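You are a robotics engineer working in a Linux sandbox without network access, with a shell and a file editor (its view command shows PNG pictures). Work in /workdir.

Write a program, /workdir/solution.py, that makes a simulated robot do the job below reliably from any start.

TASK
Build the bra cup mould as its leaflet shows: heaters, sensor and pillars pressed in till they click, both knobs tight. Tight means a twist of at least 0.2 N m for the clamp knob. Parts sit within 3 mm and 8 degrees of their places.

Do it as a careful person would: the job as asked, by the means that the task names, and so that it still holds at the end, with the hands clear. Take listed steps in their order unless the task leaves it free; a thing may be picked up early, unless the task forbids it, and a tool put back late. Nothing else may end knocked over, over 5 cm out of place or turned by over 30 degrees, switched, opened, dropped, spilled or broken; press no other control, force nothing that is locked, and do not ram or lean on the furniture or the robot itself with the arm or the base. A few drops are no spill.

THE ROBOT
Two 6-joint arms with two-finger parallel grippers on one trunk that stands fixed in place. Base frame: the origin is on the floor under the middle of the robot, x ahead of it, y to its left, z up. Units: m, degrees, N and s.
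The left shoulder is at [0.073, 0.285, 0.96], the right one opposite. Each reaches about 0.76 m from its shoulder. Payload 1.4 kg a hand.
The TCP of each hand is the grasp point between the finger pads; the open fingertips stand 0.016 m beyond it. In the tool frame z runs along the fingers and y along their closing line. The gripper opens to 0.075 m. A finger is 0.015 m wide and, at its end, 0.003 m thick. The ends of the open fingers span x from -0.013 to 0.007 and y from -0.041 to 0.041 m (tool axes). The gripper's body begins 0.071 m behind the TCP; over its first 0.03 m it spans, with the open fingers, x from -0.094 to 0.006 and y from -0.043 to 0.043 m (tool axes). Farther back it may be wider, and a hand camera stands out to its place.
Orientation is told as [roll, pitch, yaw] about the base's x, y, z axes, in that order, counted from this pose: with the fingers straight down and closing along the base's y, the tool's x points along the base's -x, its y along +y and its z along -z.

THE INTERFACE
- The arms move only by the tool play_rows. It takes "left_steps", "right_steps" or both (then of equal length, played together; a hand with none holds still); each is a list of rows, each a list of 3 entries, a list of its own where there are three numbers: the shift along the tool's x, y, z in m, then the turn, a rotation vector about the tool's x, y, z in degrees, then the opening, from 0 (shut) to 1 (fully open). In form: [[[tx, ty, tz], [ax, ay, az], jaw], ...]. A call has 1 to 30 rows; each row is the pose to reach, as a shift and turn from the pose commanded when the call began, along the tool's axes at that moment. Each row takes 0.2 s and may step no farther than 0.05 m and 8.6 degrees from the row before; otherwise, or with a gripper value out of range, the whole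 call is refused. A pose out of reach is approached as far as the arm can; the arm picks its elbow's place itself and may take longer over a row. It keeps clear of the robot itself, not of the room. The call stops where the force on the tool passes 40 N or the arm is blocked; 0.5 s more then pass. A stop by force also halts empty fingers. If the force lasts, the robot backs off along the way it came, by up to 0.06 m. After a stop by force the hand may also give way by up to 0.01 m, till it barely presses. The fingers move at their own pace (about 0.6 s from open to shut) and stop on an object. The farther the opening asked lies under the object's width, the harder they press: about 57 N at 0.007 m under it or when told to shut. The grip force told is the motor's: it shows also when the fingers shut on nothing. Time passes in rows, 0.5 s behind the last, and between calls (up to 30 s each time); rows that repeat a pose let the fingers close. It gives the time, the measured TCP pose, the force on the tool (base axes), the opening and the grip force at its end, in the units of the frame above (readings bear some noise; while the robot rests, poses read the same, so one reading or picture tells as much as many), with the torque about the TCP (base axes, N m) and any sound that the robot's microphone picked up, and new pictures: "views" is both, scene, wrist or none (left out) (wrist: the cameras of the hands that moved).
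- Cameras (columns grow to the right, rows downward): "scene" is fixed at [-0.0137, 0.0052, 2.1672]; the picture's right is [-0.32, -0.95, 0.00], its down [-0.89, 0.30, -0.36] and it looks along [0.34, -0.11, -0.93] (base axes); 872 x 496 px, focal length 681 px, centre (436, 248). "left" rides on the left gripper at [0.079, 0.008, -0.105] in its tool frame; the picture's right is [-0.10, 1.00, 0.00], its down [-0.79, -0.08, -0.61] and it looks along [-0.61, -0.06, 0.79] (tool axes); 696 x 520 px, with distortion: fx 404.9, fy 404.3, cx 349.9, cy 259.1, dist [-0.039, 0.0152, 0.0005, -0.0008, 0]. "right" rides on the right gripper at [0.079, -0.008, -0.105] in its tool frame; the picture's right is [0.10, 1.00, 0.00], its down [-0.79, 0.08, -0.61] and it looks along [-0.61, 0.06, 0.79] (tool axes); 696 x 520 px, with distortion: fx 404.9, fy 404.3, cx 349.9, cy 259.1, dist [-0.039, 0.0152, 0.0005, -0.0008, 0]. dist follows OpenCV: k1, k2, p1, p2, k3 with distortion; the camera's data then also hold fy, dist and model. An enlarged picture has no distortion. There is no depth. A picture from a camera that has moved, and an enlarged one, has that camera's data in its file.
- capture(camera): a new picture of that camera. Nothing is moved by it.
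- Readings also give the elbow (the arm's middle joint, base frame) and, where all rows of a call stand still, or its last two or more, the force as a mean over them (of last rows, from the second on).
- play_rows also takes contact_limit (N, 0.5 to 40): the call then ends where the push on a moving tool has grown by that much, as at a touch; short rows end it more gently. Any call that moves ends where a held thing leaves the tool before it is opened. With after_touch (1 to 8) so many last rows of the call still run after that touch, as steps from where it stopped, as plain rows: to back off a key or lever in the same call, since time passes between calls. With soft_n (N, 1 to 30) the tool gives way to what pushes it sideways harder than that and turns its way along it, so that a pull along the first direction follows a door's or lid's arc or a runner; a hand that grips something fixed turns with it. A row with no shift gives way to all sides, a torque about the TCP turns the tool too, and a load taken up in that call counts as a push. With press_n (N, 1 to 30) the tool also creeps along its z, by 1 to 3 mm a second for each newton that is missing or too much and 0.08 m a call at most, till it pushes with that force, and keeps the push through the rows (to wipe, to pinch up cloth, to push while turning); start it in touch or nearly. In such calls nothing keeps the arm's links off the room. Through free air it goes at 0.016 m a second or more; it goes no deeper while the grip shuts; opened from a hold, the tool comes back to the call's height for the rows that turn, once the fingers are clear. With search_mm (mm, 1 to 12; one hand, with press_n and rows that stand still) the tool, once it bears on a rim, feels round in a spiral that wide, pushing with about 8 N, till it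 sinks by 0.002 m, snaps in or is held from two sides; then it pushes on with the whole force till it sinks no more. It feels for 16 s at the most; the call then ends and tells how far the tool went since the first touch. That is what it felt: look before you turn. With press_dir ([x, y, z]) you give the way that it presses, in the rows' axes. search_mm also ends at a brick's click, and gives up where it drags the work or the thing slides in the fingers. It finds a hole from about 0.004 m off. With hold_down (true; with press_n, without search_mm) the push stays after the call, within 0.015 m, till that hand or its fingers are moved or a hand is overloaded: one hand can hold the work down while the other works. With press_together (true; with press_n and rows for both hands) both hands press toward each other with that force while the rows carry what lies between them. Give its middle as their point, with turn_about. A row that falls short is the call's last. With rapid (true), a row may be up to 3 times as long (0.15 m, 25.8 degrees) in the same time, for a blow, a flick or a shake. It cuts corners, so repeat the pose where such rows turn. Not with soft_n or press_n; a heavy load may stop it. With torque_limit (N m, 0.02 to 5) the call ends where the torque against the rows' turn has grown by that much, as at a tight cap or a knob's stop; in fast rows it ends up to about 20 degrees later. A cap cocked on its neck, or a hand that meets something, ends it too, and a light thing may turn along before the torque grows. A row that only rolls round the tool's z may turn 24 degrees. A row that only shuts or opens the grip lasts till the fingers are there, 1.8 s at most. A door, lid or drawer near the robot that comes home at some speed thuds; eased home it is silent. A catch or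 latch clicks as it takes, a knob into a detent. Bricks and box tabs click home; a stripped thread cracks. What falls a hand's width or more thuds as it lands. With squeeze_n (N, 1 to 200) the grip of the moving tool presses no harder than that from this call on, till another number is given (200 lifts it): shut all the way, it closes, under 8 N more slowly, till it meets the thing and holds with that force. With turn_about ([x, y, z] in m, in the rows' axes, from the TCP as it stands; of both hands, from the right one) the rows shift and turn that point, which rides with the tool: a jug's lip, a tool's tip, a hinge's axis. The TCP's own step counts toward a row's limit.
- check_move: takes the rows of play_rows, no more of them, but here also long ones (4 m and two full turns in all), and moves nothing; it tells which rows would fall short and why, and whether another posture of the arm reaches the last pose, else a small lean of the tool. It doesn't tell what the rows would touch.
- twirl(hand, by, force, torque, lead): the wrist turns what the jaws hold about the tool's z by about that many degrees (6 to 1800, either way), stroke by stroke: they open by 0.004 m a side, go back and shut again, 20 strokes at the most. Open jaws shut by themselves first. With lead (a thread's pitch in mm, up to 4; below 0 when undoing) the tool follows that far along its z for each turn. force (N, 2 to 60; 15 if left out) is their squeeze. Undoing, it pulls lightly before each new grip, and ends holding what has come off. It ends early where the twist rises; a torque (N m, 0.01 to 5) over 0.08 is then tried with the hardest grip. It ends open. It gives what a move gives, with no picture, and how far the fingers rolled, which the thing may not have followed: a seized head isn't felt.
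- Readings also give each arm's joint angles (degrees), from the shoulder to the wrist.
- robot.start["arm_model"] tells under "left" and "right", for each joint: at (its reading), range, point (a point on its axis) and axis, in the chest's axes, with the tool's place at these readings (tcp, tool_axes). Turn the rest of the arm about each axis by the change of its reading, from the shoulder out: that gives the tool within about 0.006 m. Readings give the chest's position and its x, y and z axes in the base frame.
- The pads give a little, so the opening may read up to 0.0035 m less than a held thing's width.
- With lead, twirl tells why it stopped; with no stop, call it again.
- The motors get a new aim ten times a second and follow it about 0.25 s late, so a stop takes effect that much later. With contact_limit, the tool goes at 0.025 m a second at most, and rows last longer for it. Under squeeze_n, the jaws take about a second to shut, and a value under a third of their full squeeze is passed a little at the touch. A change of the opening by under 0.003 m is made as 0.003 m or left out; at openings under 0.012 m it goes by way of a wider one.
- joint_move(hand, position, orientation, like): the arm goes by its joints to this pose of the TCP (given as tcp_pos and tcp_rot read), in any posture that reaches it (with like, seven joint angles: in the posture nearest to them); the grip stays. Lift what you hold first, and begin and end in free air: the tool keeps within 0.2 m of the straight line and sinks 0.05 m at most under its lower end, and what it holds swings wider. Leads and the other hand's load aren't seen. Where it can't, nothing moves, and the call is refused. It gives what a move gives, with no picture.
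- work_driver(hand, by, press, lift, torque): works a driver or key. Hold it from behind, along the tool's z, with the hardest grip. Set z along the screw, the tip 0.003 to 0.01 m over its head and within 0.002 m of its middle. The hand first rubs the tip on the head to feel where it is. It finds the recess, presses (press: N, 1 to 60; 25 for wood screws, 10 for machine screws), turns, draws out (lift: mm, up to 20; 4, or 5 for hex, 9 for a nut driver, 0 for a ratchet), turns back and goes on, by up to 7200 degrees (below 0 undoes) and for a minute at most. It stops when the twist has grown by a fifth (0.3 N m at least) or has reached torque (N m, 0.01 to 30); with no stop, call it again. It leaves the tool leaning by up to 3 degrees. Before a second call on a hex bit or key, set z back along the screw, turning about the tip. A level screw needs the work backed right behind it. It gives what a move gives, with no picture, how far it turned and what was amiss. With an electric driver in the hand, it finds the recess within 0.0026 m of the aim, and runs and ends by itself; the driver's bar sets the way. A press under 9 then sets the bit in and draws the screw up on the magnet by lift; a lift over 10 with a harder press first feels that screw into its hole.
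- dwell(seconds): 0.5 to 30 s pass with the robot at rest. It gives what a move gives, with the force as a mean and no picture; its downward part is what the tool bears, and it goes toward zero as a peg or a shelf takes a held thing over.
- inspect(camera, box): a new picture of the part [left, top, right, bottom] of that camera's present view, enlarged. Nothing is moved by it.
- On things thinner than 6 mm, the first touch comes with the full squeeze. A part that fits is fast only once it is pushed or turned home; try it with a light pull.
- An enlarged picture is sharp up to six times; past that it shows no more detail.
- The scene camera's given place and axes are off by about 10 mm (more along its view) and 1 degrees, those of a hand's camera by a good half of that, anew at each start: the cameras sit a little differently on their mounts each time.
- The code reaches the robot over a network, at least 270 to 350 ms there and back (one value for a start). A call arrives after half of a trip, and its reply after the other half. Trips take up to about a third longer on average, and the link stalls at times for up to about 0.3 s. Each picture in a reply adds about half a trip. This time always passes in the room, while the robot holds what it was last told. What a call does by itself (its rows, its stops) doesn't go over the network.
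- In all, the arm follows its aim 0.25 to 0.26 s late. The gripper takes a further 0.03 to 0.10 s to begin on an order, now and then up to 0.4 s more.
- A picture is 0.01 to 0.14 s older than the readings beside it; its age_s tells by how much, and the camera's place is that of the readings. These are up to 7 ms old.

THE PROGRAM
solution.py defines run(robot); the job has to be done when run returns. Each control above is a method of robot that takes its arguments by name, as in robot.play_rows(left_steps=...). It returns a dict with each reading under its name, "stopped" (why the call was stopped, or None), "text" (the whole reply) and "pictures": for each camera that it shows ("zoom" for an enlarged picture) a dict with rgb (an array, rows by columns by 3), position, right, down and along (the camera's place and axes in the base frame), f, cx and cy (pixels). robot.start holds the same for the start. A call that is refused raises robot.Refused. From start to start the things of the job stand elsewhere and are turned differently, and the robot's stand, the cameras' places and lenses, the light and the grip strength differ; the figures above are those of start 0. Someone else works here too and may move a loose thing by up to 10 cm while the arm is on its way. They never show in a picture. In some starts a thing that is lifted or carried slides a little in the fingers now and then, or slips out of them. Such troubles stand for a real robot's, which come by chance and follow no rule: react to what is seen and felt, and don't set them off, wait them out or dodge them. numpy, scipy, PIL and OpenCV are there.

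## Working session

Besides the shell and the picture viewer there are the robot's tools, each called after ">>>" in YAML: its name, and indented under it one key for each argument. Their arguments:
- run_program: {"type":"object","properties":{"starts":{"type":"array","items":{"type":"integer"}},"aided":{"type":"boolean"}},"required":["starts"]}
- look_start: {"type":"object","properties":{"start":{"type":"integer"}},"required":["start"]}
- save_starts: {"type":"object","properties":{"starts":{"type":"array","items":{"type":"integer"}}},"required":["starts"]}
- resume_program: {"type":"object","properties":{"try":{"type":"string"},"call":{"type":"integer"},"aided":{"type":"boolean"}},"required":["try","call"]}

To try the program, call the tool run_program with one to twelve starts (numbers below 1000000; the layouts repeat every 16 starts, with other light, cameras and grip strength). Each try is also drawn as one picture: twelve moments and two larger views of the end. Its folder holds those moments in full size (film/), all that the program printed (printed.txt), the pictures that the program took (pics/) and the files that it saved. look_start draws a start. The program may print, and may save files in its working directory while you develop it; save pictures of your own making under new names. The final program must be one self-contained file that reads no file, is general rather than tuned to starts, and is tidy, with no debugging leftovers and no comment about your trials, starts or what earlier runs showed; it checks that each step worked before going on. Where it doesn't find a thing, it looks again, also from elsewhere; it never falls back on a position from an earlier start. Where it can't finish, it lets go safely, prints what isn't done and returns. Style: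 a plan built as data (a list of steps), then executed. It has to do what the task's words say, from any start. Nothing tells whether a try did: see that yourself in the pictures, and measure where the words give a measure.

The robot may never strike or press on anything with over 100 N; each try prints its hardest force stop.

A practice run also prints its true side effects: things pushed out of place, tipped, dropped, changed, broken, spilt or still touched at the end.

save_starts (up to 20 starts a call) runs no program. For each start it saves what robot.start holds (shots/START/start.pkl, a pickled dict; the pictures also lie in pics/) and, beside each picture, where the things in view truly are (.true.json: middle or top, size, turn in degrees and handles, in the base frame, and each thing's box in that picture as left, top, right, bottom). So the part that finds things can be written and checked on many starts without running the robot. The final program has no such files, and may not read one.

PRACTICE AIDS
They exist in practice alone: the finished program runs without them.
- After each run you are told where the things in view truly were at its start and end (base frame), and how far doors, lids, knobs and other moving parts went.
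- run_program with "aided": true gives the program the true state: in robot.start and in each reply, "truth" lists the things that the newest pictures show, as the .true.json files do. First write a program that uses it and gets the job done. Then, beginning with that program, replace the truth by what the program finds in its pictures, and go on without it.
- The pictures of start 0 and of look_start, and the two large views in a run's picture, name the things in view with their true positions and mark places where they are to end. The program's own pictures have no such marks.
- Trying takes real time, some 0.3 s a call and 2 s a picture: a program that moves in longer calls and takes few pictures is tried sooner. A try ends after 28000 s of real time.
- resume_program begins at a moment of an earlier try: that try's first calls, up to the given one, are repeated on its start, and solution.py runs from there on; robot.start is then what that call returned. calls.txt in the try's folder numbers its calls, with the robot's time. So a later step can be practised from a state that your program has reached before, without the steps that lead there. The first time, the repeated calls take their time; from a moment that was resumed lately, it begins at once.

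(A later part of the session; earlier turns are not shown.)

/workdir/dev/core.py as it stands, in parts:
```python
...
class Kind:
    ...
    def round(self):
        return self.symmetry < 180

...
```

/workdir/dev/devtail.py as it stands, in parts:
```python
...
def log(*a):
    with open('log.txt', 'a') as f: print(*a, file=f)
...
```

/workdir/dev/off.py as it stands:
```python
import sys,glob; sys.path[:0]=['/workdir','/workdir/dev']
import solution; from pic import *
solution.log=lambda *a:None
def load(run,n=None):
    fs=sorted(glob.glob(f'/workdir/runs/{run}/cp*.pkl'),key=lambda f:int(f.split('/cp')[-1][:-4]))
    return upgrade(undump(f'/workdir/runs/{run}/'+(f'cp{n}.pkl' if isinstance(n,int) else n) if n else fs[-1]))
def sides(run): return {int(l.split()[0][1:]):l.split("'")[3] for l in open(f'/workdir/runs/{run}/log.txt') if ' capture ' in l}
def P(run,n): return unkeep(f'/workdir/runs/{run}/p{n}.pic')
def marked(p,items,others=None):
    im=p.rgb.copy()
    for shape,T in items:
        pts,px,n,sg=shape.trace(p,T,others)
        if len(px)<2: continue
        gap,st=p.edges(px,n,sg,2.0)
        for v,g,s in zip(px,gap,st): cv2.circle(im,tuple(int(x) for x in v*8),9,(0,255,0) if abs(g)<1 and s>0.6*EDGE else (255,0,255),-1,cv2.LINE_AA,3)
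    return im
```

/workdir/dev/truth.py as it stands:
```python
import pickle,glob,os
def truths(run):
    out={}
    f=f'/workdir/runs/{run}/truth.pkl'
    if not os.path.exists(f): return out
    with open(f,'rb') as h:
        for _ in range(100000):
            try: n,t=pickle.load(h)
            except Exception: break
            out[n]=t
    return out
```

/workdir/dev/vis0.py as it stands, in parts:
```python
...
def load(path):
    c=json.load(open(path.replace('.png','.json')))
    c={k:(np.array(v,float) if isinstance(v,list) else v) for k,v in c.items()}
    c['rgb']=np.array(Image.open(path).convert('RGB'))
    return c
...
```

```bash
cd /workdir; ls; wc -l dev/src/*.py; cat tmp/dp2.py; cat tmp/dp.py | head -80
```

```text
__pycache__
dev
pics
runs
shots
solution.py
start0
tmp
    24 dev/src/00_head.py
   130 dev/src/10_geometry.py
   332 dev/src/20_picture.py
   276 dev/src/30_arm.py
   192 dev/src/40_models.py
   179 dev/src/45_finding.py
   144 dev/src/50_motion.py
   448 dev/src/60_bench.py
   197 dev/src/70_planning.py
   387 dev/src/80_handling.py
   118 dev/src/82_room.py
    91 dev/src/85_knobs.py
   156 dev/src/90_plan.py
  2674 total
import sys; sys.path[:0]=['/workdir/dev','/workdir/tmp']
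from dp import *
import solution as S, re
def scans(s):
    """pictures of searches for pillars that are not close views"""
    out=[]; on=False; L=[l for l in open(f'/workdir/runs/050_start{s}/log.txt')]
    for i,l in enumerate(L):
        if l.startswith('TROUBLE') and 'injected' in l: end=int(l.split()[1])
        if l.startswith('SEARCH pillar'): on=True
        if l.startswith('SEARCHED'): on=False
        if on and ' capture ' in l and not L[i+1].startswith('recheck'): out.append((int(l.split()[0][1:]),end))
    return out
def trues(s,n,off): return [(np.array(c)+off,tilt) for ss,a,b,c,yaw,tilt in CASES if ss==s and a<=n]
def survey_pics(s):
    L=[l for l in open(f'/workdir/runs/050_start{s}/log.txt')]; i=next(i for i,l in enumerate(L) if l.startswith('STEP find the parts')); ns=[]
    for l in L[i+1:]:
        if l.startswith(('recheck','sift','survey')): break
        if ' capture ' in l: ns.append(int(l.split()[0][1:]))
    return [P(f'050_start{s}',n) for n in ns]
def candidates_of(B,p,level,rest,keep=24):
    kind=PILLAR; others=B.solids()
    points=seeds(p,replace(kind,rests=[rest]),level); points=points[B.on_table(points,-0.04)]
    if level>TABLE: points=points[others.distance(points*[1,1,0]+level*Z)<0.04]
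    offsets=np.stack(grid(*[np.arange(-32,32.1,4)*MM]*2,[0.0]),1); guesses=[]
    for pt in points:
        hs=np.arange(0,180,6 if rest[1] else 180)*DEG
        poses=list(shift(*pt[:2],level)@rot('z',hs)@rest_pose(*rest))
        guesses+=search_outline([p],kind.shape,poses,offsets,2.8*MM,2)
    guesses.sort(key=lambda g:-g[0])
    return [(sc,fit_outline([p],kind.shape,T,slack_of(kind),4.8*MM,others)) for sc,T in guesses[:keep]]
def inside(p,T):
    a,b=(p.project(apply(T,np.array([[0,0,z]])*MM))[0] for z in (8,77)); n=unit(b-a)[::-1]*[-1,1]*MM/p.pixel_size(T[:3,3])
    px=np.linspace(a,b,14)[:,None]+n*np.linspace(-4.5,4.5,9)[:,None]
    t=p.sample(p.tone,px)-p.table_tone; light=t.mean(2)
    return np.percentile(np.ptp(t,axis=2),60), np.median(np.ptp(light,axis=1)), np.median(light.max(1))
if __name__=='__main__':
    import pickle
    rows=[]
    for s in map(int,sys.argv[1:]):
        off=offset(s); run=f'050_start{s}'; before=survey_pics(s)
        for n,end in scans(s):
            B=undump(f'runs/{run}/end{end}.pkl'); B.things=[t for t in B.things if not B.holder(t)]; p=P(run,n)
            for level in (TABLE,PLATE_TOP):
                for rest in ((6,90,42.5),(42.5,0,42.5)):
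                    for rank,(sc,f) in enumerate(candidates_of(B,p,level,rest)):
                        if f.support<.45 or f.count<20: continue
                        m=(f.pose@shift(z=.0425))[:3,3]; d=min(np.linalg.norm(m-c) for c,_ in trues(s,n,off))
                        old=[fit_outline([q],PILLAR.shape,f.pose,.7*slack_of(PILLAR),3*MM,B.solids()) for q in before if len(PILLAR.shape.trace(q,f.pose,B.solids())[0])>25]
                        was=np.average([o.support for o in old],weights=[o.count+1 for o in old]) if old else np.nan
                        inS=np.mean(B.solids().distance(np.r_[skin(PILLAR.shape.solids.at(f.pose))])<-3*MM)
                        rows.append((s,n,level>TABLE,rest[1],rank,sc,f.support,f.count,d,was,*inside(p,f.pose),inS,m,f.pose))
        print(s,len(scans(s)),len(rows),time.process_time(),flush=True)
    pickle.dump(rows,open(f'tmp/prow{sys.argv[1]}.pkl','wb'))
import sys; sys.path[:0]=['/workdir/dev']
from off import *
from truth import truths
import glob
# (start, first call, last call, true centre, yaw, tilt)
CASES=[(1,128,140,(.61,.203,.746),-2,90),(1,197,271,(.534,-.271,.768),87,90),(1,388,463,(.581,-.047,.804),0,0),
(3,129,153,(.598,-.189,.782),0,0),(3,186,202,(.368,.046,.746),167,90),(6,114,123,(.543,-.02,.76),-95,70),(6,157,166,(.474,-.053,.804),0,0),
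(7,148,172,(.466,-.246,.746),93,90),(7,205,215,(.426,-.082,.768),-54,90),(7,439,515,(.458,-.126,.768),126,90),(13,120,163,(.471,-.207,.768),-68,90),(13,236,312,(.509,-.287,.804),0,0),
(13,406,480,(.497,-.234,.774),-155,81),(13,406,480,(.419,-.037,.797),163,51)]
def pics(s,a,b):
    ns=sorted(int(f.split('/p')[-1][:-4]) for f in glob.glob(f'/workdir/runs/050_start{s}/p*.pic'))
    return [n for n in ns if a<=n<=b]
def offset(s):
    B=load(f'050_start{s}',sorted(int(f.split('/cp')[-1][:-4]) for f in glob.glob(f'/workdir/runs/050_start{s}/cp*.pkl'))[1])
    T=truths(f'050_start{s}'); tr=[t['centre'] for k in sorted(T) if k<100 for t in T[k] if 'pillar' in t['name']]
    ps=np.array([t.middle for t in B.loose(PILLAR)]); tr=np.unique(np.array(tr),axis=0)
    return (ps.mean(0)-np.array([tr[np.linalg.norm(tr-p,axis=1).argmin()] for p in ps]).mean(0))*[1,1,0]
if __name__=='__main__':
    ims=[]
    for s,a,b,c,yaw,tilt in CASES:
        c=np.array(c)+offset(s); k=0
        for n in pics(s,a,b):
            p=P(f'050_start{s}',n); u=p.project(c)
            if p.sees(u) and p.clear[int(u[1]),int(u[0])] and np.linalg.norm(c-p.eye)<.55:
                h=.075/p.pixel_size(c); M=np.array([[1,0,h-u[0]],[0,1,h-u[1]]])*100/h
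                ims.append((f'{s}:{n} t{tilt}',cv2.warpAffine(p.rgb,M,(200,200),flags=cv2.INTER_CUBIC))); k+=1
                if k==2: break
    sheet(ims,7)
```

```bash
cd /workdir; cat dev/src/45_finding.py dev/src/60_bench.py
```

```text
# ------------------------------------------------------------------ finding things

PLAIN = 1.35  # the merit of a fit above which it hardly ever is a mistake


def overhead(picture, height, step):
    """Pixels of a grid on a level plane round the picture's middle, and which of them show."""
    middle = picture.on_level(picture.centre * [1, 0.7], height)
    middle = picture.eye + (middle - picture.eye) * min(1.0, 0.5 / np.linalg.norm(middle - picture.eye))
    radius = np.clip(1.1 * np.linalg.norm(middle - picture.eye), 0.15, 0.32)
    x, y = np.meshgrid(*[np.arange(v - radius, v + radius, step) for v in middle[:2]])
    points = np.stack([x, y, np.full(x.shape, height)], -1)
    pixels = picture.project(points)
    steep = picture.eye[2] - height > 0.3 * np.linalg.norm(points - picture.eye, axis=2)
    return points, pixels, picture.sees(pixels) & steep & (picture.sample(picture.clear, pixels) > 0)


def tint_amount(tone, tint):
    """How much of a tint each tone has, counted from the table's: 1 is just enough."""
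    red, green, blue = np.moveaxis(tone, -1, 0)
    return np.clip({"blue": (blue - red) / 0.35,
                    "yellow": (green - blue - np.abs(red - green)) / 0.35,
                    "brass": (red - blue) / 0.06,
                    "red": (red - green - np.abs(green - blue)) / 0.2,
                    "steel": np.minimum(blue - red, 0.1) / 0.06,
                    "wood": np.minimum(red - green, green - blue) / 0.07,
                    "dark": -np.maximum(red, blue) / 0.25}[tint], 0, 2.5)


def tint_map(tone, shown, tint):
    """How much each pixel has of a tint; white and black are told from what lies round them."""
    if tint not in ("white", "black"):
        return tint_amount(tone, tint)
    light = tone.mean(2)
    coarse = np.where(shown, light, np.median(light[shown]))[::3, ::3]
    around = cv2.medianBlur(np.clip(128 + 60 * coarse, 0, 255).astype(np.uint8), 15)
    contrast = light - (cv2.resize(around, light.shape[::-1]) - 128.0) / 60
    colourless = np.abs(tone[..., 0] - tone[..., 2]) < 0.25
    return colourless * np.clip(contrast / (0.1 if tint == "white" else -0.4), -1, 2.5)


def colour_share(pictures, kind, T, others):
    """The least share of a part's patch that has its colour, in those pictures that show enough of it."""
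    tint, radius, low, high = kind.patch
    angles, heights = grid(np.arange(0, 360, 45) * DEG, np.linspace(low, high, 7))
    points = apply(T, np.c_[radius * np.cos(angles), radius * np.sin(angles), heights] * MM)
    head = cylinder(kind.radius, ((high + 2) * MM, kind.length)).at(T) if kind is HEATER else Solids()
    shares = []
    for picture in pictures:
        pixels = picture.project(points)
        pixels = pixels[picture.sees(pixels) & ~(others + head + picture.screen).hide(points, picture.eye, -0.9 * MM)]
        if len(pixels) > 0.25 * len(points):
            shares.append(np.mean(tint_amount(picture.sample(picture.tone, pixels[None]) - picture.table_tone, tint) > 1))
    return min(shares, default=np.nan)


def fit_thing(pictures, kind, start, twists, reach, others):
    """Fit a thing's outline; a fit that lies on the wrong colour has no support."""
    fit = fit_outline(*kind.looks(pictures, start[:3, 3]), start, twists, reach, others)
    if kind.patch:
        fit.colour = colour_share(pictures, kind, fit.pose, others)
        fit.support *= not fit.colour < 0.4
    return fit


def seeds(picture, kind, level):
    """Points at which a thing of this kind may show: by its colour, or else all over."""
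    step = max(kind.size / 12, 1.2 * MM)
    points, pixels, shown = overhead(picture, level + kind.rests[0][0] * MM, step)
    if not shown.any():
        return np.zeros((0, 3))
    if not kind.tint:
        every = int(0.06 / step)
        return points[::every, ::every][cv2.dilate(shown.astype(np.uint8), disc(every // 3))[::every, ::every] > 0]
    amount = shown * tint_map(picture.sample(picture.tone, pixels) - picture.table_tone, shown, kind.tint)
    amount = cv2.GaussianBlur(amount.astype(np.float32), (0, 0), 0.3 * kind.size / step)
    if kind is DIE:
        return points[::7, ::7][amount[::7, ::7] > 0.6]
    peaks = (amount > 0.7) & (amount >= cv2.dilate(amount, disc(int(0.9 * kind.size / step))))
    return points[peaks][np.argsort(-amount[peaks])]


def slack_of(kind, scale=1.0):
    """How far a thing's pose may be off from where it was thought to lie."""
    if kind is DIE:
        return freedom([4 * scale] * 3, [6 * scale] * 3)
    if kind.round:
        return freedom([3 * scale, 3 * scale, 1.0], [0.5, 0.5, 6 * scale])
    return freedom([4 * scale, 4 * scale, 3 if kind is FRAME else 1.5], [2 if kind is FRAME else 0.3] * 2 + [2 * scale])


def nearest_rest(kind, T):
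    return min(kind.rests, key=lambda rest: abs(np.cos(rest[1] * DEG) - T[2, 2]))


def rested(kind, T):
    """The pose nearest to T in which a small part lies or stands flat on the table or on the mould."""
    height, tilt, spot = nearest_rest(kind, T)
    x, y, z = (T @ shift(z=spot * MM))[:3, 3]
    level = min((TABLE, PLATE_TOP, FRAME_TOP), key=lambda level: abs(z - height * MM - level))
    return shift(x, y, level) @ rot("z", np.arctan2(T[1, 2], T[0, 2])) @ rest_pose(height, tilt, spot)


def refit(pictures, kind, start, others, scale=1.0, tries=4):
    """The best of a few fits of a thing that lies near a pose."""
    twists, chance = slack_of(kind, scale), np.random.default_rng(0)
    best = fit_thing(pictures, kind, start, twists, 5 * MM * scale, others)
    for _ in range(tries - 1):
        nudged = moved(best.pose, twists @ chance.normal(size=6) * [1, 1, kind is DIE, kind is DIE, kind is DIE, 1])
        best = max(best, fit_thing(pictures, kind, nudged, twists, 3 * MM, others), key=lambda fit: fit.support)
    return best


def borne_out(pictures, kind, fit, others):
    """The merit of a fit, less as far as other pictures do not bear it out."""
    fits = [fit] + [fit_thing([picture], kind, fit.pose, 0.7 * slack_of(kind), 3 * MM, others)
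                    for picture in pictures if len(kind.shape.trace(picture, fit.pose, others)[0]) > 15]
    return fit.merit * np.average([f.support for f in fits], weights=[f.count for f in fits]) / fit.support


def sightings(picture, kind, level, points, others):
    """Fits of things of a kind that rest on a level near some points, the best first."""
    spread, step = kind.spread
    offsets = np.stack(grid(*[np.arange(-spread, spread + 1e-6, step) * MM] * 2, [0.0]), 1)
    guesses = []
    for pixel in picture.project(points):
        poses = []
        for height, tilt, spot in kind.rests:
            headings = np.arange(0, 360, 4 if not kind.round else 15 if tilt % 180 else 360) * DEG
            place = picture.on_level(pixel, level + height * MM)
            poses += list(shift(*place[:2], level) @ rot("z", headings) @ rest_pose(height, tilt, spot))
        guesses += search_outline(*kind.looks([picture], place), poses, offsets, 0.7 * step * MM, 3)
    guesses.sort(key=lambda guess: -guess[0])
    fits = [fit_thing([picture], kind, T, slack_of(kind), 1.2 * step * MM, others)
            for score, T in guesses[:3 * kind.count + 6] if score > 0.15]
    return sorted(fits, key=lambda fit: -fit.merit)


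@dataclass(eq=False)
class Thing:
    """A thing on the bench, with the merit of its sighting; it is sure once seen plainly, and lost when no longer there.

    It may sit in a host; it is placed in its seat of the mould, and then done.
    """
    kind: Kind
    pose: np.ndarray
    merit: float = 0.0
    host: "Thing" = None
    sure: bool = False
    placed: bool = False
    done: bool = False
    lost: bool = False

    @property
    def solids(self):
        return self.kind.shape.solids.at(self.pose)

    @property
    def middle(self):
        return (self.pose @ shift(z=self.kind.middle))[:3, 3]


@dataclass(eq=False)
class Place:
    """Where a thing may be put, on the table or so deep into a host, and what that costs."""
    local: np.ndarray
    depth: float = 0.0
    host: Thing = None
    cost: float = 0.0

    @property
    def pose(self):
        return self.host.pose @ self.local if self.host else self.local

    def spun(self, spin):
        return replace(self, local=self.local @ spin)

    def tool(self, grasp, height=0.0):
        return raised(self.pose @ grasp.pose, height)
# ------------------------------------------------------------------ the bench


class Bench:
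    """What is known of the work table, and how the arms move over it and look at it."""

    def __init__(self, robot):
        self.arms = [Arm(robot, side) for side in ("right", "left")]
        self.mould = self.table = None
        self.front = -0.2
        self.leaflet = Solids()
        self.unknown = box((0.22, 1.2), (-1.0, 0.7), (TABLE, 0.85))
        self.things = []
        self.spots = self.bare = self.rack_home = None
        self.table_tones = {arm.side: [] for arm in self.arms}
        self.last_pictures = {}
        self.chance = np.random.default_rng(0)
        self.setbacks, self.troubled = 0, False

    @property
    def time(self):
        return max(arm.reply["time"] for arm in self.arms)

    def loose(self, kind):
        return [thing for thing in self.things if thing.kind is kind and not thing.done]

    def fitted(self, kind):
        return sum(thing.kind is kind and thing.done for thing in self.things)

    @contextlib.contextmanager
    def supposing(self, without=(), more=()):
        """For a while, take it that some things are gone and others are there."""
        things = self.things
        self.things = [thing for thing in things if thing not in without] + list(more)
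        try:
            yield
        finally:
            self.things = things

    def guests(self, host):
        return [thing for thing in self.things if thing.host is host]

    def solids(self, without=()):
        """Everything on the table."""
        return sum((thing.solids for thing in self.things if thing not in without and not self.holder(thing)), self.leaflet)

    def holder(self, thing):
        return next((arm for arm in self.arms if arm.held is thing), None)

    def other(self, arm):
        return self.arms[arm is self.arms[0]]

    def nearest_arm(self, point):
        """The arm to look at a point with: a near one, and rather the one that is at work."""
        return min(self.arms, key=lambda arm: np.linalg.norm(point - arm.base[:3, 3]) + 0.12 * self.folded(arm))

    def folded(self, arm):
        return np.abs(arm.joints - arm.rest).max() < 8 * DEG

    def obstacles(self, arm, without=()):
        """All but the table top that this arm has to keep off."""
        edge = min(0.18, self.table[0, 3] + self.front - 0.05) if self.mould else 0.18
        platform = box((-0.2, edge), (-0.47, 0.47), (0.835, 0.9))
        solids = TRUNK + platform + berth(self.other(arm), self.other(arm).rest) + self.unknown + self.solids(without)
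        return solids + NEIGHBOURS.at(self.table) if self.mould else solids

    def on_table(self, points, margin=0.0):
        x, y, _ = apply(inverse(self.table), points).T
        return (x > self.front + margin) & (x < self.front + TABLE_DEPTH - margin) & (y > margin - 0.68) & (y < 0.51 - margin)

    def set_pose(self, thing, T):
        """Note a thing's pose; what sits in it goes along."""
        for guest in self.guests(thing):
            guest.pose = T @ inverse(thing.pose) @ guest.pose
        thing.pose = T

    def shape_of(self, host):
        """A host with what sits in it; a spring there only hides things."""
        shape = host.kind.shape
        for guest in self.guests(host):
            part = Shape(SPRING.shape.solids) if guest.kind is SPRING else guest.kind.shape
            shape = shape.plus(part, (inverse(host.pose) @ guest.pose)[:3, 3])
        return shape

    # ---- moving

    def travel(self, arm, goals, opening=None):
        """Take an arm through free air to the first of some postures that it can get to."""
        self.fold(self.other(arm))
        self.steer(arm, goals, arm.opening if opening is None else opening)

    def fold(self, arm):
        if not self.folded(arm):
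            self.steer(arm, [arm.rest], arm.opening)

    def back_off(self, arm, opening):
        """Where an empty hand, or its fingers on their way to an opening, would be close to something, draw it away."""
        solids, present = self.obstacles(arm), hand_balls(arm, arm.opening)
        sweep = np.vstack([present, hand_balls(arm, (arm.opening + opening) / 2), hand_balls(arm, opening)])
        if clearance(arm, arm.joints[None], solids, sweep)[0] < 0.01 or lowest(arm, arm.joints, sweep) < TABLE + 0.015:
            ends = [raised(arm.tool @ shift(z=-back * MM), up * MM) for back, up in ((0, 50), (30, 30), (55, 0), (15, 15))]
            paths = [path for end in ends if arm.room(path := arm.solve(between(arm.tool, end, 5))).min() > 0]
            merits = [np.sum(np.minimum(clearance(arm, path, solids, sweep), 0.01) + 3 * np.minimum(clearance(arm, path, solids, present), 0.004))
                      for path in paths]
            if paths:
                with contextlib.suppress(Trouble):
                    arm.follow(paths[np.argmax(merits)])

    def steer(self, arm, goals, opening):
        if abs(opening - arm.opening) > 5 * MM:
            self.back_off(arm, opening)
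        balls, other = laden_balls(arm, max(arm.width, opening)), self.other(arm)
        solids = self.obstacles(arm) + (Solids() if self.folded(other) else berth(other, other.joints))
        for goal in goals[:6]:
            if arm.lost:
                arm.resync()
            path = route(arm, arm.joints, goal, solids, balls, self.chance)
            if path is not None:
                arm.opening = opening
                try:
                    return arm.follow(path)
                except Trouble:
                    if arm.held:
                        raise
        raise Trouble(f"the {arm.side} arm finds no free way")

    def views_of(self, arm, point, nearest):
        """Postures from which the camera looks down at a point, from about as near as told."""
        for farther in (0.0, 0.05, 0.1, 0.2):
            q = viewpoints(arm, [point], (nearest, nearest + 0.04 + farther), (0, 45 + 100 * farther), self.obstacles(arm), self.chance)
            if len(q) > 20:
                break
        return q

    def view(self, arm, thing, nearest, whim=0.0, like=None):
        """A picture of a thing from a steep and free place, in a posture like the present or a given one, but for a whim."""
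        q = self.views_of(arm, thing.middle, nearest)
        like = (arm.joints if like is None else like) + whim * self.chance.normal(size=6)
        cameras = arm.base @ forward(q) @ arm.mount
        others = self.solids([thing, thing.host, *self.guests(thing)])
        hidden = np.mean([others.hide(cameras[:, :3, 3], point, -3 * MM)
                          for point in apply(thing.pose, np.outer([0.2, 0.8], thing.kind.length * Z))], 0)
< truncated lines 322-401 >
...es."""
        taken, pictures = [arm.joints], []
        for attempt in range(2 * count):
            q = self.views_of(arm, self.mould.middle, 0.36 - 0.035 * min(len(arm.views), 3))
            novelty = np.linalg.norm((q[:, None] - taken) * [2, 1, 1, 1, 1, 0.5], axis=2).min(1)
            steep = -(arm.base @ forward(q) @ arm.mount)[:, 2, 2]
            self.travel(arm, q[np.argsort(-novelty if arm.views else 0.3 * np.abs(q[:, 4]) - steep - attempt * novelty)])
            taken.append(arm.joints)
            picture = self.look(arm)
            T = self.see_plate(picture, 0.2 if len(arm.views) < 3 else 0.06)
            log(arm.side, attempt, None if T is None else mm(difference(T, self.mould.pose)))  # dev
            if T is not None:
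                arm.calibrate(self.mould.pose @ inverse(T) @ picture.place)
                pictures.append(picture)
                if arm is self.arms[0]:
                    self.centre_on(arm)
            if len(arm.views) >= count:
                break
        if len(pictures) < 5:
            raise Trouble(f"the {arm.side} camera does not make out the plate")
        self.last_pictures[arm.side] = pictures[-1]
        arm.rest = watching_posture(arm, self.mould.middle + 0.02 * Z)
        return [p.at(place).cover(p.screen.at(place @ inverse(p.place)))
                for p, (_, place) in zip(pictures, arm.views[-len(pictures):])]

    def find_leaflet(self, pictures):
        """Place the leaflet, and by it the table's edges."""
        offsets = np.stack(grid(np.arange(-0.05, 0.051, 0.004), np.arange(-0.08, 0.081, 0.005), [0.0]), 1)
        plate = flat(self.mould.pose, TABLE)
        guesses = search_outline(pictures, LEAFLET, plate @ shift(0.148) @ rot("z", np.arange(-10, 11) * DEG), offsets, 3 * MM, 3)
        fit = max((fit_outline(pictures, LEAFLET, T, freedom([3, 3, 1], [0.1, 1, 0.7]), 4 * MM) for _, T in guesses),
                  key=lambda fit: fit.support)
        log("leaflet", fit.support, fit.count, mm(difference(fit.pose, self.mould.pose)))  # dev
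        if fit.support > 0.4:
            self.leaflet = LEAFLET.solids.at(flat(fit.pose, TABLE))
        self.front = (inverse(plate) @ fit.pose)[0, 3] - LEAFLET_SETBACK
        spots = np.stack(grid(np.arange(0.1, 1.1, 0.015), np.arange(-1.0, 0.7, 0.015), [TABLE]), 1)
        self.spots = spots[self.on_table(spots, -0.03) & (self.leaflet.distance(spots) > 0.005)]
        self.bare = np.zeros(len(self.spots))

    # ---- finding the parts

    def sight(self, picture, eye, axes):
        """How well a camera like this picture's would show each spot of the table from a place."""
        rays = self.spots + 0.015 * Z - eye
        length = np.linalg.norm(rays, axis=1)
        pixels = picture.project(picture.eye + rays @ axes @ picture.place[:3, :3].T)
        return (picture.sees(pixels) * picture.sample(picture.open_view, pixels[None])[0]
                * np.clip((-rays[:, 2] / length - 0.35) / 0.35, 0, 1) * np.clip((0.6 - length) / 0.17, 0, 1))

    def scan(self, need, least):
        """Pictures from the places that show most of the spots that need a look."""
        need = need * (self.solids().distance(self.spots + 0.01 * Z) > 0)
        arm = min(self.arms, key=self.folded)
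        for _ in range(24):
            options = []
            for hand in (arm, self.other(arm)) if need.max() > 0.3 else ():
                q = viewpoints(hand, self.spots[need > 0.3], (0.3, 0.45), (0, 48), self.obstacles(hand), self.chance)
                for joints, camera in zip(q, hand.base @ forward(q) @ hand.mount):
                    gain = np.minimum(need, self.sight(self.last_pictures[hand.side], camera[:3, 3], camera[:3, :3])).sum()
                    options.append((gain / (1 + 0.08 * np.abs(joints - hand.joints).sum() + 0.6 * (hand is not arm)), hand, joints))
            if not options or max(option[0] for option in options) < least:
                return
            options.sort(key=lambda option: -option[0])
            arm = options[0][1]
            self.travel(arm, [joints for _, hand, joints in options if hand is arm], FULL_OPENING)
            picture = self.look(arm)
            shown = self.sight(picture, picture.eye, picture.place[:3, :3])
            hidden = self.solids().hide(self.spots + 0.01 * Z, picture.eye)
            need = np.maximum(0, need - shown * np.where(hidden, 0.4, 1.0))
            self.note_table(picture, arm, (shown > 0) & ~hidden)
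            yield picture

    def note_table(self, picture, arm, shown):
        """Learn the table's colour, and which of its spots are bare."""
        cells = self.spots[:, None] + np.stack(grid([-5, 0, 5], [-5, 0, 5], [0]), 1) * MM
        tones = picture.sample(picture.tone, picture.project(cells))
        self.table_tones[arm.side].append(tones[shown & self.on_table(self.spots, 0.02) & (np.ptp(tones[:, 4], axis=1) < 0.35), 4])
        known = np.concatenate(self.table_tones[arm.side])
        if len(known):
            arm.table_tone[:] = np.median(known, 0)
        hue = np.sort(np.ptp(tones - arm.table_tone, axis=2), 1)[:, -3]
        self.bare += shown * np.where(hue < 0.12, 1.0, -1.0)

    def note(self, thing, others):
        """Note a sighted thing, unless it lies in something or is known better already."""
        hull = np.r_[skin(thing.solids), [thing.middle]]
        twins = [twin for twin in self.things if twin.kind is thing.kind
                 and (twin.solids.distance(hull).min() < -1.5 * MM or np.linalg.norm(twin.middle - thing.middle) < 0.7 * thing.kind.size)]
        if ((thing.host or np.mean(others.distance(hull) < -3 * MM) < 0.02)
                and all(twin.merit < thing.merit and not twin.sure for twin in twins)):
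            self.things = [other for other in self.things if other not in twins] + [thing]

    def detect(self, picture, kind, level=TABLE, witnesses=()):
        """Note the things of a kind that a picture shows on a level. The dark hole for a die is not taken for a knob."""
        others = self.solids(self.loose(kind) + (self.loose(DIE_RACK) if kind is DIE else self.loose(DIE) * (kind is DIE_RACK)))
        holes = [seat.pose[:2, 3] for host in [self.mould, *self.loose(DIE_RACK)] for seat in self.seats(host, DIE) if kind is KNOB]
        points = seeds(picture, kind, level)
        points = points[self.on_table(points, -0.04) & (others.distance(points) > 2 * MM)]
        points = points[~others.hide(points, picture.eye)]
        if level > TABLE:
            points = points[others.distance(points * [1, 1, 0] + level * Z) < 2 * MM]
        for fit in sightings(picture, kind, level, points[:24] if kind.tint and kind is not DIE else points, others):
            thing = Thing(kind, rested(kind, fit.pose) if kind.small else fit.pose)
            if (fit.good and self.on_table(thing.middle[None], -0.015)[0] and (fit.colour > 0.4 or not kind.patch)
                    and all(np.linalg.norm(thing.middle[:2] - hole) > 0.025 for hole in holes)):
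                thing.merit = borne_out([witness for witness in witnesses if witness is not picture], kind, fit, others)
                self.note(thing, others)

    def detect_seated(self, picture, kind):
        """Note the things of a kind that a picture shows in seats that were taken to be free."""
        for host in [host for host in self.things if (host.kind, kind) in SEATS]:
            for seat in self.seats(host, kind) if self.place_host(host, picture) else ():
                others = self.solids()
                fit = fit_thing([picture], kind, raised(seat.pose, 1.5 * MM), freedom([1, 1, 3], [2, 2, 0.5]), 4 * MM, others)
                if fit.good and (fit.colour > 0.4 or not kind.patch or kind is HEATER and fit.merit > PLAIN):
                    self.note(Thing(kind, seat.pose, fit.merit, host, placed=host is self.mould and self.chance.random() < 0.7), others)

    def surroundings(self, thing):
        """What may hide a thing in a picture."""
        return self.solids([thing] + (self.loose(DIE_RACK) if thing.kind is DIE else []))

    def place_host(self, host, picture, others=None):
        """Correct the pose of the plate or a rack by a picture; tell whether it shows there."""
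        fit = self.fit_host(host, picture, others or Solids())
        if not fit.good and fit.count > 100:
            rival = self.fit_host(host, picture, others or Solids(), np.eye(3))
            fit = rival if rival.good and rival.count > 100 else fit
        log("host", host.kind.name, round(fit.support, 2), fit.count, mm(difference(fit.pose, host.pose)))  # dev
        shows = fit.support > 0.45 and fit.count > 30
        if shows:
            self.set_pose(host, fit.pose)
        return shows

    def locate(self, host):
        """Find the plate or a rack anew after it has moved."""
        arm, shape = self.nearest_arm(host.middle), self.shape_of(host)
        others = self.solids([host] + self.guests(host))
        offsets = np.stack(grid(*[np.arange(-0.114, 0.115, 0.006)] * 2, [0.0]), 1)
        for attempt in range(4):
            turn = 180 if attempt and host is not self.mould else 42
            poses = flat(host.pose, TABLE + host.kind.rests[0][0] * MM) @ rot("z", np.arange(-turn, turn + 1, 3) * DEG)
            picture = self.view(arm, host, 0.3 + 0.02 * attempt, attempt)
            fits = [fit_outline([picture], shape, T, slack_of(host.kind), 7 * MM, others)
                    for _, T in search_outline([picture], shape, poses, offsets, 4 * MM, 5)]
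            fit = max(fits, key=lambda fit: fit.merit)
            log("locate", host.kind.name, round(fit.support, 2), fit.count, mm(difference(fit.pose, host.pose)))  # dev
            unmoved = np.linalg.norm(difference(fit.pose, host.pose) * np.repeat([1, 0.1], 3)) < 0.015
            if fit.support > 0.7 - 0.06 * attempt - 0.15 * unmoved and fit.count > 80:
                host.lost = False
                return self.set_pose(host, fit.pose)
        raise Trouble(f"the {host.kind.name} is not in sight")

    def recheck(self, thing, pictures):
        """Correct a thing's pose by close pictures; tell whether the last one shows it there."""
        kind, others, picture = thing.kind, self.surroundings(thing), pictures[-1]
        if thing.host:
            if not self.place_host(thing.host, picture) and len(pictures) == 1 and thing.host is not self.mould:
                thing.host.lost = True
                raise Trouble(f"the {thing.host.kind.name} is not where it was")
            fit = fit_thing([picture], kind, thing.pose, freedom([1.5, 1.5, 2 if kind in SNAPS else 0.5], [0.5] * 3), 3 * MM, others)
        else:
            fit = refit(pictures, kind, thing.pose, others)
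            level = min((TABLE, PLATE_TOP, FRAME_TOP), key=lambda level: abs(skin(thing.solids)[:, 2].min() - level)) if kind.small else TABLE
            for guess in sightings(picture, kind, level, thing.middle[None], others)[:3] if kind.round else ():
                rival = refit(pictures, kind, guess.pose, others, tries=1)
                if rival.merit > 1.15 * fit.merit:
                    fit = rival
        last = fit_thing([picture], kind, fit.pose, 0.5 * slack_of(kind), 3 * MM, others)
        log("recheck", kind.name, round(fit.support, 2), round(last.support, 2), last.count, round(last.colour, 2), mm(difference(fit.pose, thing.pose)))  # dev
        shows = last.support > (0.4 if len(pictures) == 1 else 0.2)
        if kind is PILLAR and not thing.sure:
            shows = last.support > 0.6 and last.count > (25 if thing.host else 80)
        if shows:
            thing.sure, thing.pose = True, rested(kind, fit.pose) if kind.small and not thing.host else fit.pose
        return shows

    def missing(self, kind):
        return kind.count - sum(thing.kind is kind and thing.sure for thing in self.things)

    def sift(self, kind, trust, ghosts):
        """Keep the best sighted things of a kind; those with less merit than is trusted have to show from near too."""
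        for thing in sorted([thing for thing in self.loose(kind) if not thing.sure], key=lambda thing: -thing.merit):
            if self.missing(kind) > 0 and sum(np.linalg.norm(thing.middle - ghost) < 0.01 for ghost in ghosts) < 2:
                thing.sure = thing.merit > trust or self.recheck(thing, [self.view(self.nearest_arm(thing.middle), thing, 0.17 + kind.size, 0.3)])
                log("sift", kind.name, round(thing.merit, 2), thing.sure, (thing.middle / MM).round())  # dev
            if not thing.sure:
                ghosts.append(thing.middle)
                self.things.remove(thing)

    def survey(self):
        """Look over the whole table, and again for what is missing."""
        pictures = list(self.scan(np.ones(len(self.spots)), 6))
        for kind in (RACK, FRAME, DIE, DIE_RACK, SPRING, KNOB, SENSOR, HEATER):
            for picture in pictures if self.missing(kind) > 0 else ():
                self.detect(picture, kind, witnesses=pictures)
            for thing in self.loose(kind) if not kind.round else ():
                thing.pose = refit(pictures, kind, thing.pose, self.solids(self.loose(kind))).pose
            self.sift(kind, PLAIN, [])
            if kind is DIE_RACK:
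                self.unknown = Solids()
            else:
                self.search(kind)
            for rack in self.loose(RACK) if self.rack_home is None else ():
                self.rack_home = rack.pose
                self.things += [Thing(PILLAR, seat.pose, host=rack, sure=True) for seat in self.seats(rack, PILLAR)]
        log("survey", len(pictures), [(t.kind.name, round(t.merit, 2), (t.middle / MM).round()) for t in self.things])  # dev

    def search(self, kind, near=None):
        """Look for the missing things of a kind: first round a place, if one is given, then all over."""
        distance = np.linalg.norm(self.spots[:, :2] - near[:2], axis=1) if near is not None else np.full(len(self.spots), np.inf)
        ghosts = []
        for need, least in ((distance < 0.15, 2), (distance >= 0, 8), (distance < 0.25, 2)):
            for picture in self.scan(1.0 * need, least) if self.missing(kind) > 0 else ():
                self.detect_seated(picture, kind)
                for level in (TABLE, PLATE_TOP, FRAME_TOP)[:2 + self.fitted(FRAME) if kind in PARTS else 1]:
                    self.detect(picture, kind, level)
                self.sift(kind, np.inf, ghosts)
                if self.missing(kind) <= 0:
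                    return

    def seats(self, host, kind):
        """The host's seats for a kind that are still free."""
        places, height, depth = SEATS[host.kind, kind]
        seats = [Place(shift(x * MM, y * MM, height * MM), depth * MM, host) for x, y in places]
        taken = [guest for guest in self.guests(host) if guest.kind is kind or host is not self.mould]
        return [seat for seat in seats if all(np.linalg.norm((guest.pose - seat.pose)[:2, 3]) > 0.01 for guest in taken)]
```

```bash
cd /workdir; cat > tmp/an.py <<'EOF'
import pickle, numpy as np
rows=pickle.load(open('tmp/prow1.pkl','rb'))+pickle.load(open('tmp/prow7.pkl','rb'))
A=np.array([r[:14] for r in rows],float)
print(len(A))
np.set_printoptions(precision=2,suppress=True,linewidth=200)
print('s n lvl tilt rank sc sup cnt d was hue rng max inS')
# best true per pic
seen=set()
for s,n in sorted({(int(a[0]),int(a[1])) for a in A}):
    m=(A[:,0]==s)&(A[:,1]==n); T=A[m&(A[:,8]<.012)]
    if len(T):
        b=T[np.argmax(T[:,6]*np.log(T[:,7]))]; print('T',' '.join(f'{v:.2f}' if k>4 and k!=7 else f'{int(v)}' for k,v in enumerate(b)))
    else: print('-',s,n, 'min d',A[m,8].min().round(3))
EOF
python3 tmp/an.py
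```

```text
1453
s n lvl tilt rank sc sup cnt d was hue rng max inS
T 1 133 0 90 0 0.46 0.75 84 0.00 0.05 0.12 0.34 -0.03 0.00
- 1 202 min d 0.065
T 1 210 1 90 5 0.38 0.72 46 0.00 0.07 0.12 0.95 0.21 0.00
- 1 216 min d 0.112
- 1 224 min d 0.056
- 1 232 min d 0.073
- 1 234 min d 0.138
- 1 238 min d 0.147
- 1 242 min d 0.059
- 1 246 min d 0.244
- 1 250 min d 0.021
- 1 257 min d 0.058
- 1 261 min d 0.125
- 1 268 min d 0.075
- 1 270 min d 0.163
T 1 393 1 0 0 0.45 0.73 96 0.00 0.07 0.18 0.24 -0.61 0.00
T 1 397 1 90 0 0.43 0.73 88 0.00 0.06 0.13 0.83 0.25 0.00
- 1 403 min d 0.065
T 1 412 1 90 13 0.38 0.52 70 0.00 0.10 0.08 0.45 0.19 0.00
- 1 418 min d 0.076
- 1 428 min d 0.074
- 1 432 min d 0.067
- 1 437 min d 0.022
T 1 445 1 90 1 0.39 0.69 52 0.00 0.08 0.12 0.55 0.06 0.00
- 1 453 min d 0.243
- 1 460 min d 0.297
T 3 134 0 0 0 0.34 0.66 98 0.00 0.04 0.04 0.47 -0.21 0.00
T 3 138 0 0 9 0.29 0.47 41 0.01 0.06 0.07 0.26 -0.49 0.00
- 3 144 min d 0.106
- 3 146 min d 0.256
- 3 151 min d 0.359
- 3 191 min d 0.036
T 3 197 0 90 2 0.41 0.56 89 0.01 0.11 0.09 0.56 -0.07 0.00
- 3 332 min d 0.071
- 3 340 min d 0.094
T 3 346 0 90 8 0.39 0.50 86 0.01 0.14 0.12 1.02 0.44 0.00
- 3 352 min d 0.154
- 3 358 min d 0.192
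T 3 375 0 90 4 0.38 0.49 56 0.01 0.17 0.09 0.50 0.04 0.00
- 6 119 min d 0.015
T 6 162 1 0 0 0.43 0.73 99 0.00 nan 0.17 0.21 -0.48 0.00
- 6 284 min d 0.017
- 6 288 min d 0.282
- 6 294 min d 0.136
- 6 308 min d 0.028
- 6 319 min d 0.187
- 6 325 min d 0.304
T 6 327 1 90 1 0.44 0.71 51 0.01 0.12 0.07 0.40 0.03 0.00
- 6 331 min d 0.68
- 6 336 min d 0.021
- 6 342 min d 0.278
- 6 347 min d 0.358
- 6 350 min d 0.142
- 7 153 min d 0.023
T 7 155 0 90 19 0.40 0.66 79 0.00 0.13 0.12 0.60 -0.09 0.00
T 7 159 0 90 5 0.37 0.57 29 0.01 0.16 0.06 0.49 -0.25 0.00
- 7 167 min d 0.216
T 7 210 1 90 1 0.44 0.47 101 0.00 0.00 0.13 0.86 0.15 0.00
- 7 445 min d 0.039
- 7 454 min d 0.061
- 7 458 min d 0.111
- 7 467 min d 0.071
- 7 473 min d 0.085
T 7 477 0 90 19 0.37 0.54 80 0.00 0.16 0.12 0.59 -0.01 0.00
- 7 481 min d 0.129
- 7 483 min d 0.345
- 7 487 min d 0.229
- 7 489 min d 0.074
- 7 494 min d 0.214
- 7 498 min d 0.034
- 7 502 min d 0.536
- 7 504 min d 0.074
- 7 511 min d 0.255
T 7 513 1 90 1 0.45 0.61 59 0.01 0.06 0.12 0.93 0.16 0.00
T 13 125 1 90 8 0.38 0.62 85 0.00 0.13 0.14 1.01 0.29 0.00
- 13 135 min d 0.267
- 13 145 min d 0.341
- 13 150 min d 0.265
T 13 152 1 90 4 0.40 0.46 75 0.01 0.19 0.13 0.63 0.52 0.00
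- 13 159 min d 0.013
T 13 241 1 90 9 0.38 0.58 94 0.00 0.14 0.11 0.83 0.15 0.00
T 13 251 1 0 0 0.40 0.63 83 0.01 0.28 0.41 0.21 -0.42 0.00
- 13 257 min d 0.03
- 13 261 min d 0.127
T 13 263 1 0 10 0.30 0.59 75 0.00 0.21 0.40 0.19 -0.37 0.00
- 13 267 min d 0.053
- 13 273 min d 0.141
- 13 280 min d 0.144
- 13 286 min d 0.335
- 13 288 min d 0.223
- 13 298 min d 0.234
- 13 302 min d 0.331
- 13 307 min d 0.313
- 13 411 min d 0.031
- 13 417 min d 0.019
- 13 421 min d 0.099
- 13 429 min d 0.021
T 13 431 1 90 12 0.38 0.75 71 0.01 0.09 0.13 0.74 0.34 0.00
- 13 435 min d 0.076
- 13 437 min d 0.211
- 13 440 min d 0.018
- 13 446 min d 0.203
- 13 453 min d 0.185
- 13 457 min d 0.037
- 13 460 min d 0.251
- 13 462 min d 0.013
- 13 467 min d 0.317
- 13 475 min d 0.118
- 13 479 min d 0.018
```

```bash
cd /workdir; sed -n 140,225p dev/src/60_bench.py
```

```text
        others = self.solids([thing, thing.host, *self.guests(thing)])
        hidden = np.mean([others.hide(cameras[:, :3, 3], point, -3 * MM)
                          for point in apply(thing.pose, np.outer([0.2, 0.8], thing.kind.length * Z))], 0)
        end_on = (thing.kind is PILLAR) * (np.abs(unit(cameras[:, :3, 3] - thing.middle) @ thing.pose[:3, 2]) > np.cos(20 * DEG))
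        self.travel(arm, q[np.argsort(np.linalg.norm(q - like, axis=1) + 2 * cameras[:, 2, 2] + 3 * hidden + 2 * end_on)], FULL_OPENING)
        return self.look(arm)

    def look(self, arm):
        picture = arm.look().cover(hand_solids(arm.width).at(arm.tool))
        keep(picture, f"p{arm.robot.n}")  # dev
        return picture

    def watch(self, arm, host, point):
        """An enlarged picture, set right by a host, of a point where an arm works; the resting arm takes it, if it can."""
        watcher = self.other(arm)
        wide = self.last_pictures[watcher.side].at(watcher.tool @ watcher.mount)
        middle, size = wide.project(point), np.array(wide.rgb.shape[1::-1])
        if not (self.folded(watcher) and wide.sees(middle) and np.linalg.norm(point - wide.eye) < 1.0):
            return []
        half = size * np.clip(0.1 / np.linalg.norm(point - wide.eye), 0.1, 0.2)
        middle = np.clip(middle, half, size - half)
        screen = arm_solids(arm, arm.joints, hand_solids(arm.width)) + hand_solids(watcher.width).at(watcher.tool)
        picture = watcher.zoom(np.r_[middle - half, middle + half]).cover(screen)
        keep(picture, f"p{arm.robot.n}")  # dev
        return self.set_right(picture, host, held_solids(arm))

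    def fit_host(self, host, picture, others, axes=None):
        """Fit the plate or a rack where it is thought to be, or up to 2 cm from there along the first two of some axes."""
        shape, others = self.shape_of(host), self.solids([host] + self.guests(host)) + others
        if axes is None:
            return fit_outline([picture], shape, host.pose, freedom([3, 3, 1.5], [0.2, 0.2, 0.8]), 6 * MM, others)
        offsets = np.stack(grid(*[np.arange(-20, 21, 2) * MM] * 2, [0.0]), 1) @ axes.T
        guess = search_outline([picture], shape, host.pose[None], offsets, 1.5 * MM, 1)[0][1]
        return fit_outline([picture], shape, guess, freedom([3, 3, 3], [0.4, 0.4, 0.8]), 3 * MM, others)

    def set_right(self, picture, host, others):
        """The picture with its camera placed so that a host shows where it is known to be; none, where it does not show."""
        fit = self.fit_host(host, picture, others, picture.place[:3, :3])
        log("watch", host.kind.name, round(fit.support, 2), fit.count, mm(difference(fit.pose, host.pose)))  # dev
        if fit.support < (0.35 if fit.count > 300 else 0.4) or fit.count < 60:
            return []
        return [picture.at(host.pose @ inverse(fit.pose) @ picture.place).cover(picture.screen)]

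    # ---- calibrating on the plate

    def see_plate(self, picture, slack):
        """The plate's pose as its holes show in this picture, or None."""
        holes = np.multiply(PLATE_HOLES, MM)
        T, matched = match_holes(picture, holes, PLATE_TOP, slack, self.mould.pose if self.mould else None)
        if len(matched) < 5:
            return None
        points = np.c_[holes[list(matched), :2], np.zeros(len(matched))]
        pixels, twists = np.array(list(matched.values())), freedom([30] * 3, [5] * 3)
        amounts = least_squares(lambda a: np.r_[(picture.project(apply(moved(T, twists @ a), points)) - pixels).ravel(), a],
                                np.zeros(6), loss="soft_l1").x
        fit = fit_outline([picture], PLATE.shape, moved(T, twists @ amounts), freedom([5] * 3, [1.5] * 3), 3 * MM)
        return fit.pose if fit.support > 0.55 else None

    def find_plate(self, arm):
        for x, y in ((0.52, -0.07), (0.45, -0.2), (0.62, -0.1), (0.45, 0.05)) * 2:
            q = viewpoints(arm, [(x, y, PLATE_TOP)], (0.38, 0.44), (15, 45), self.obstacles(arm), self.chance)
            if len(q):
                self.travel(arm, q[np.abs(q - arm.joints).sum(1).argsort()])
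                picture = self.look(arm)
                T = self.see_plate(picture, 0.2)
                if T is not None:
                    self.mould = Thing(PLATE, flat(T, PLATE_TOP), sure=True, done=True)
                    self.things.append(self.mould)
                    arm.calibrate(self.mould.pose @ inverse(T) @ picture.place)
                    self.centre_on(arm)
                    return
        raise Trouble("the plate is not in sight")

    def centre_on(self, arm):
        """Shift and turn the world frame so that this arm's base lies where the robot tells it."""
        change = flat(arm.given_base) @ inverse(flat(arm.base @ rot("z", arm.errors[6])))
        self.mould.pose = change @ self.mould.pose
        arm.views = [(joints, change @ place) for joints, place in arm.views]
        arm.calibrate(arm.views.pop()[1])
        self.table, self.leaflet = self.mould.pose, WIDE_LEAFLET.at(self.mould.pose)

    def calibrate(self, arm, count=9):
        """Look at the plate from postures that differ much and fit the arm's errors; give the pictures."""
        taken, pictures = [arm.joints], []
        for attempt in range(2 * count):
            q = self.views_of(arm, self.mould.middle, 0.36 - 0.035 * min(len(arm.views), 3))
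```

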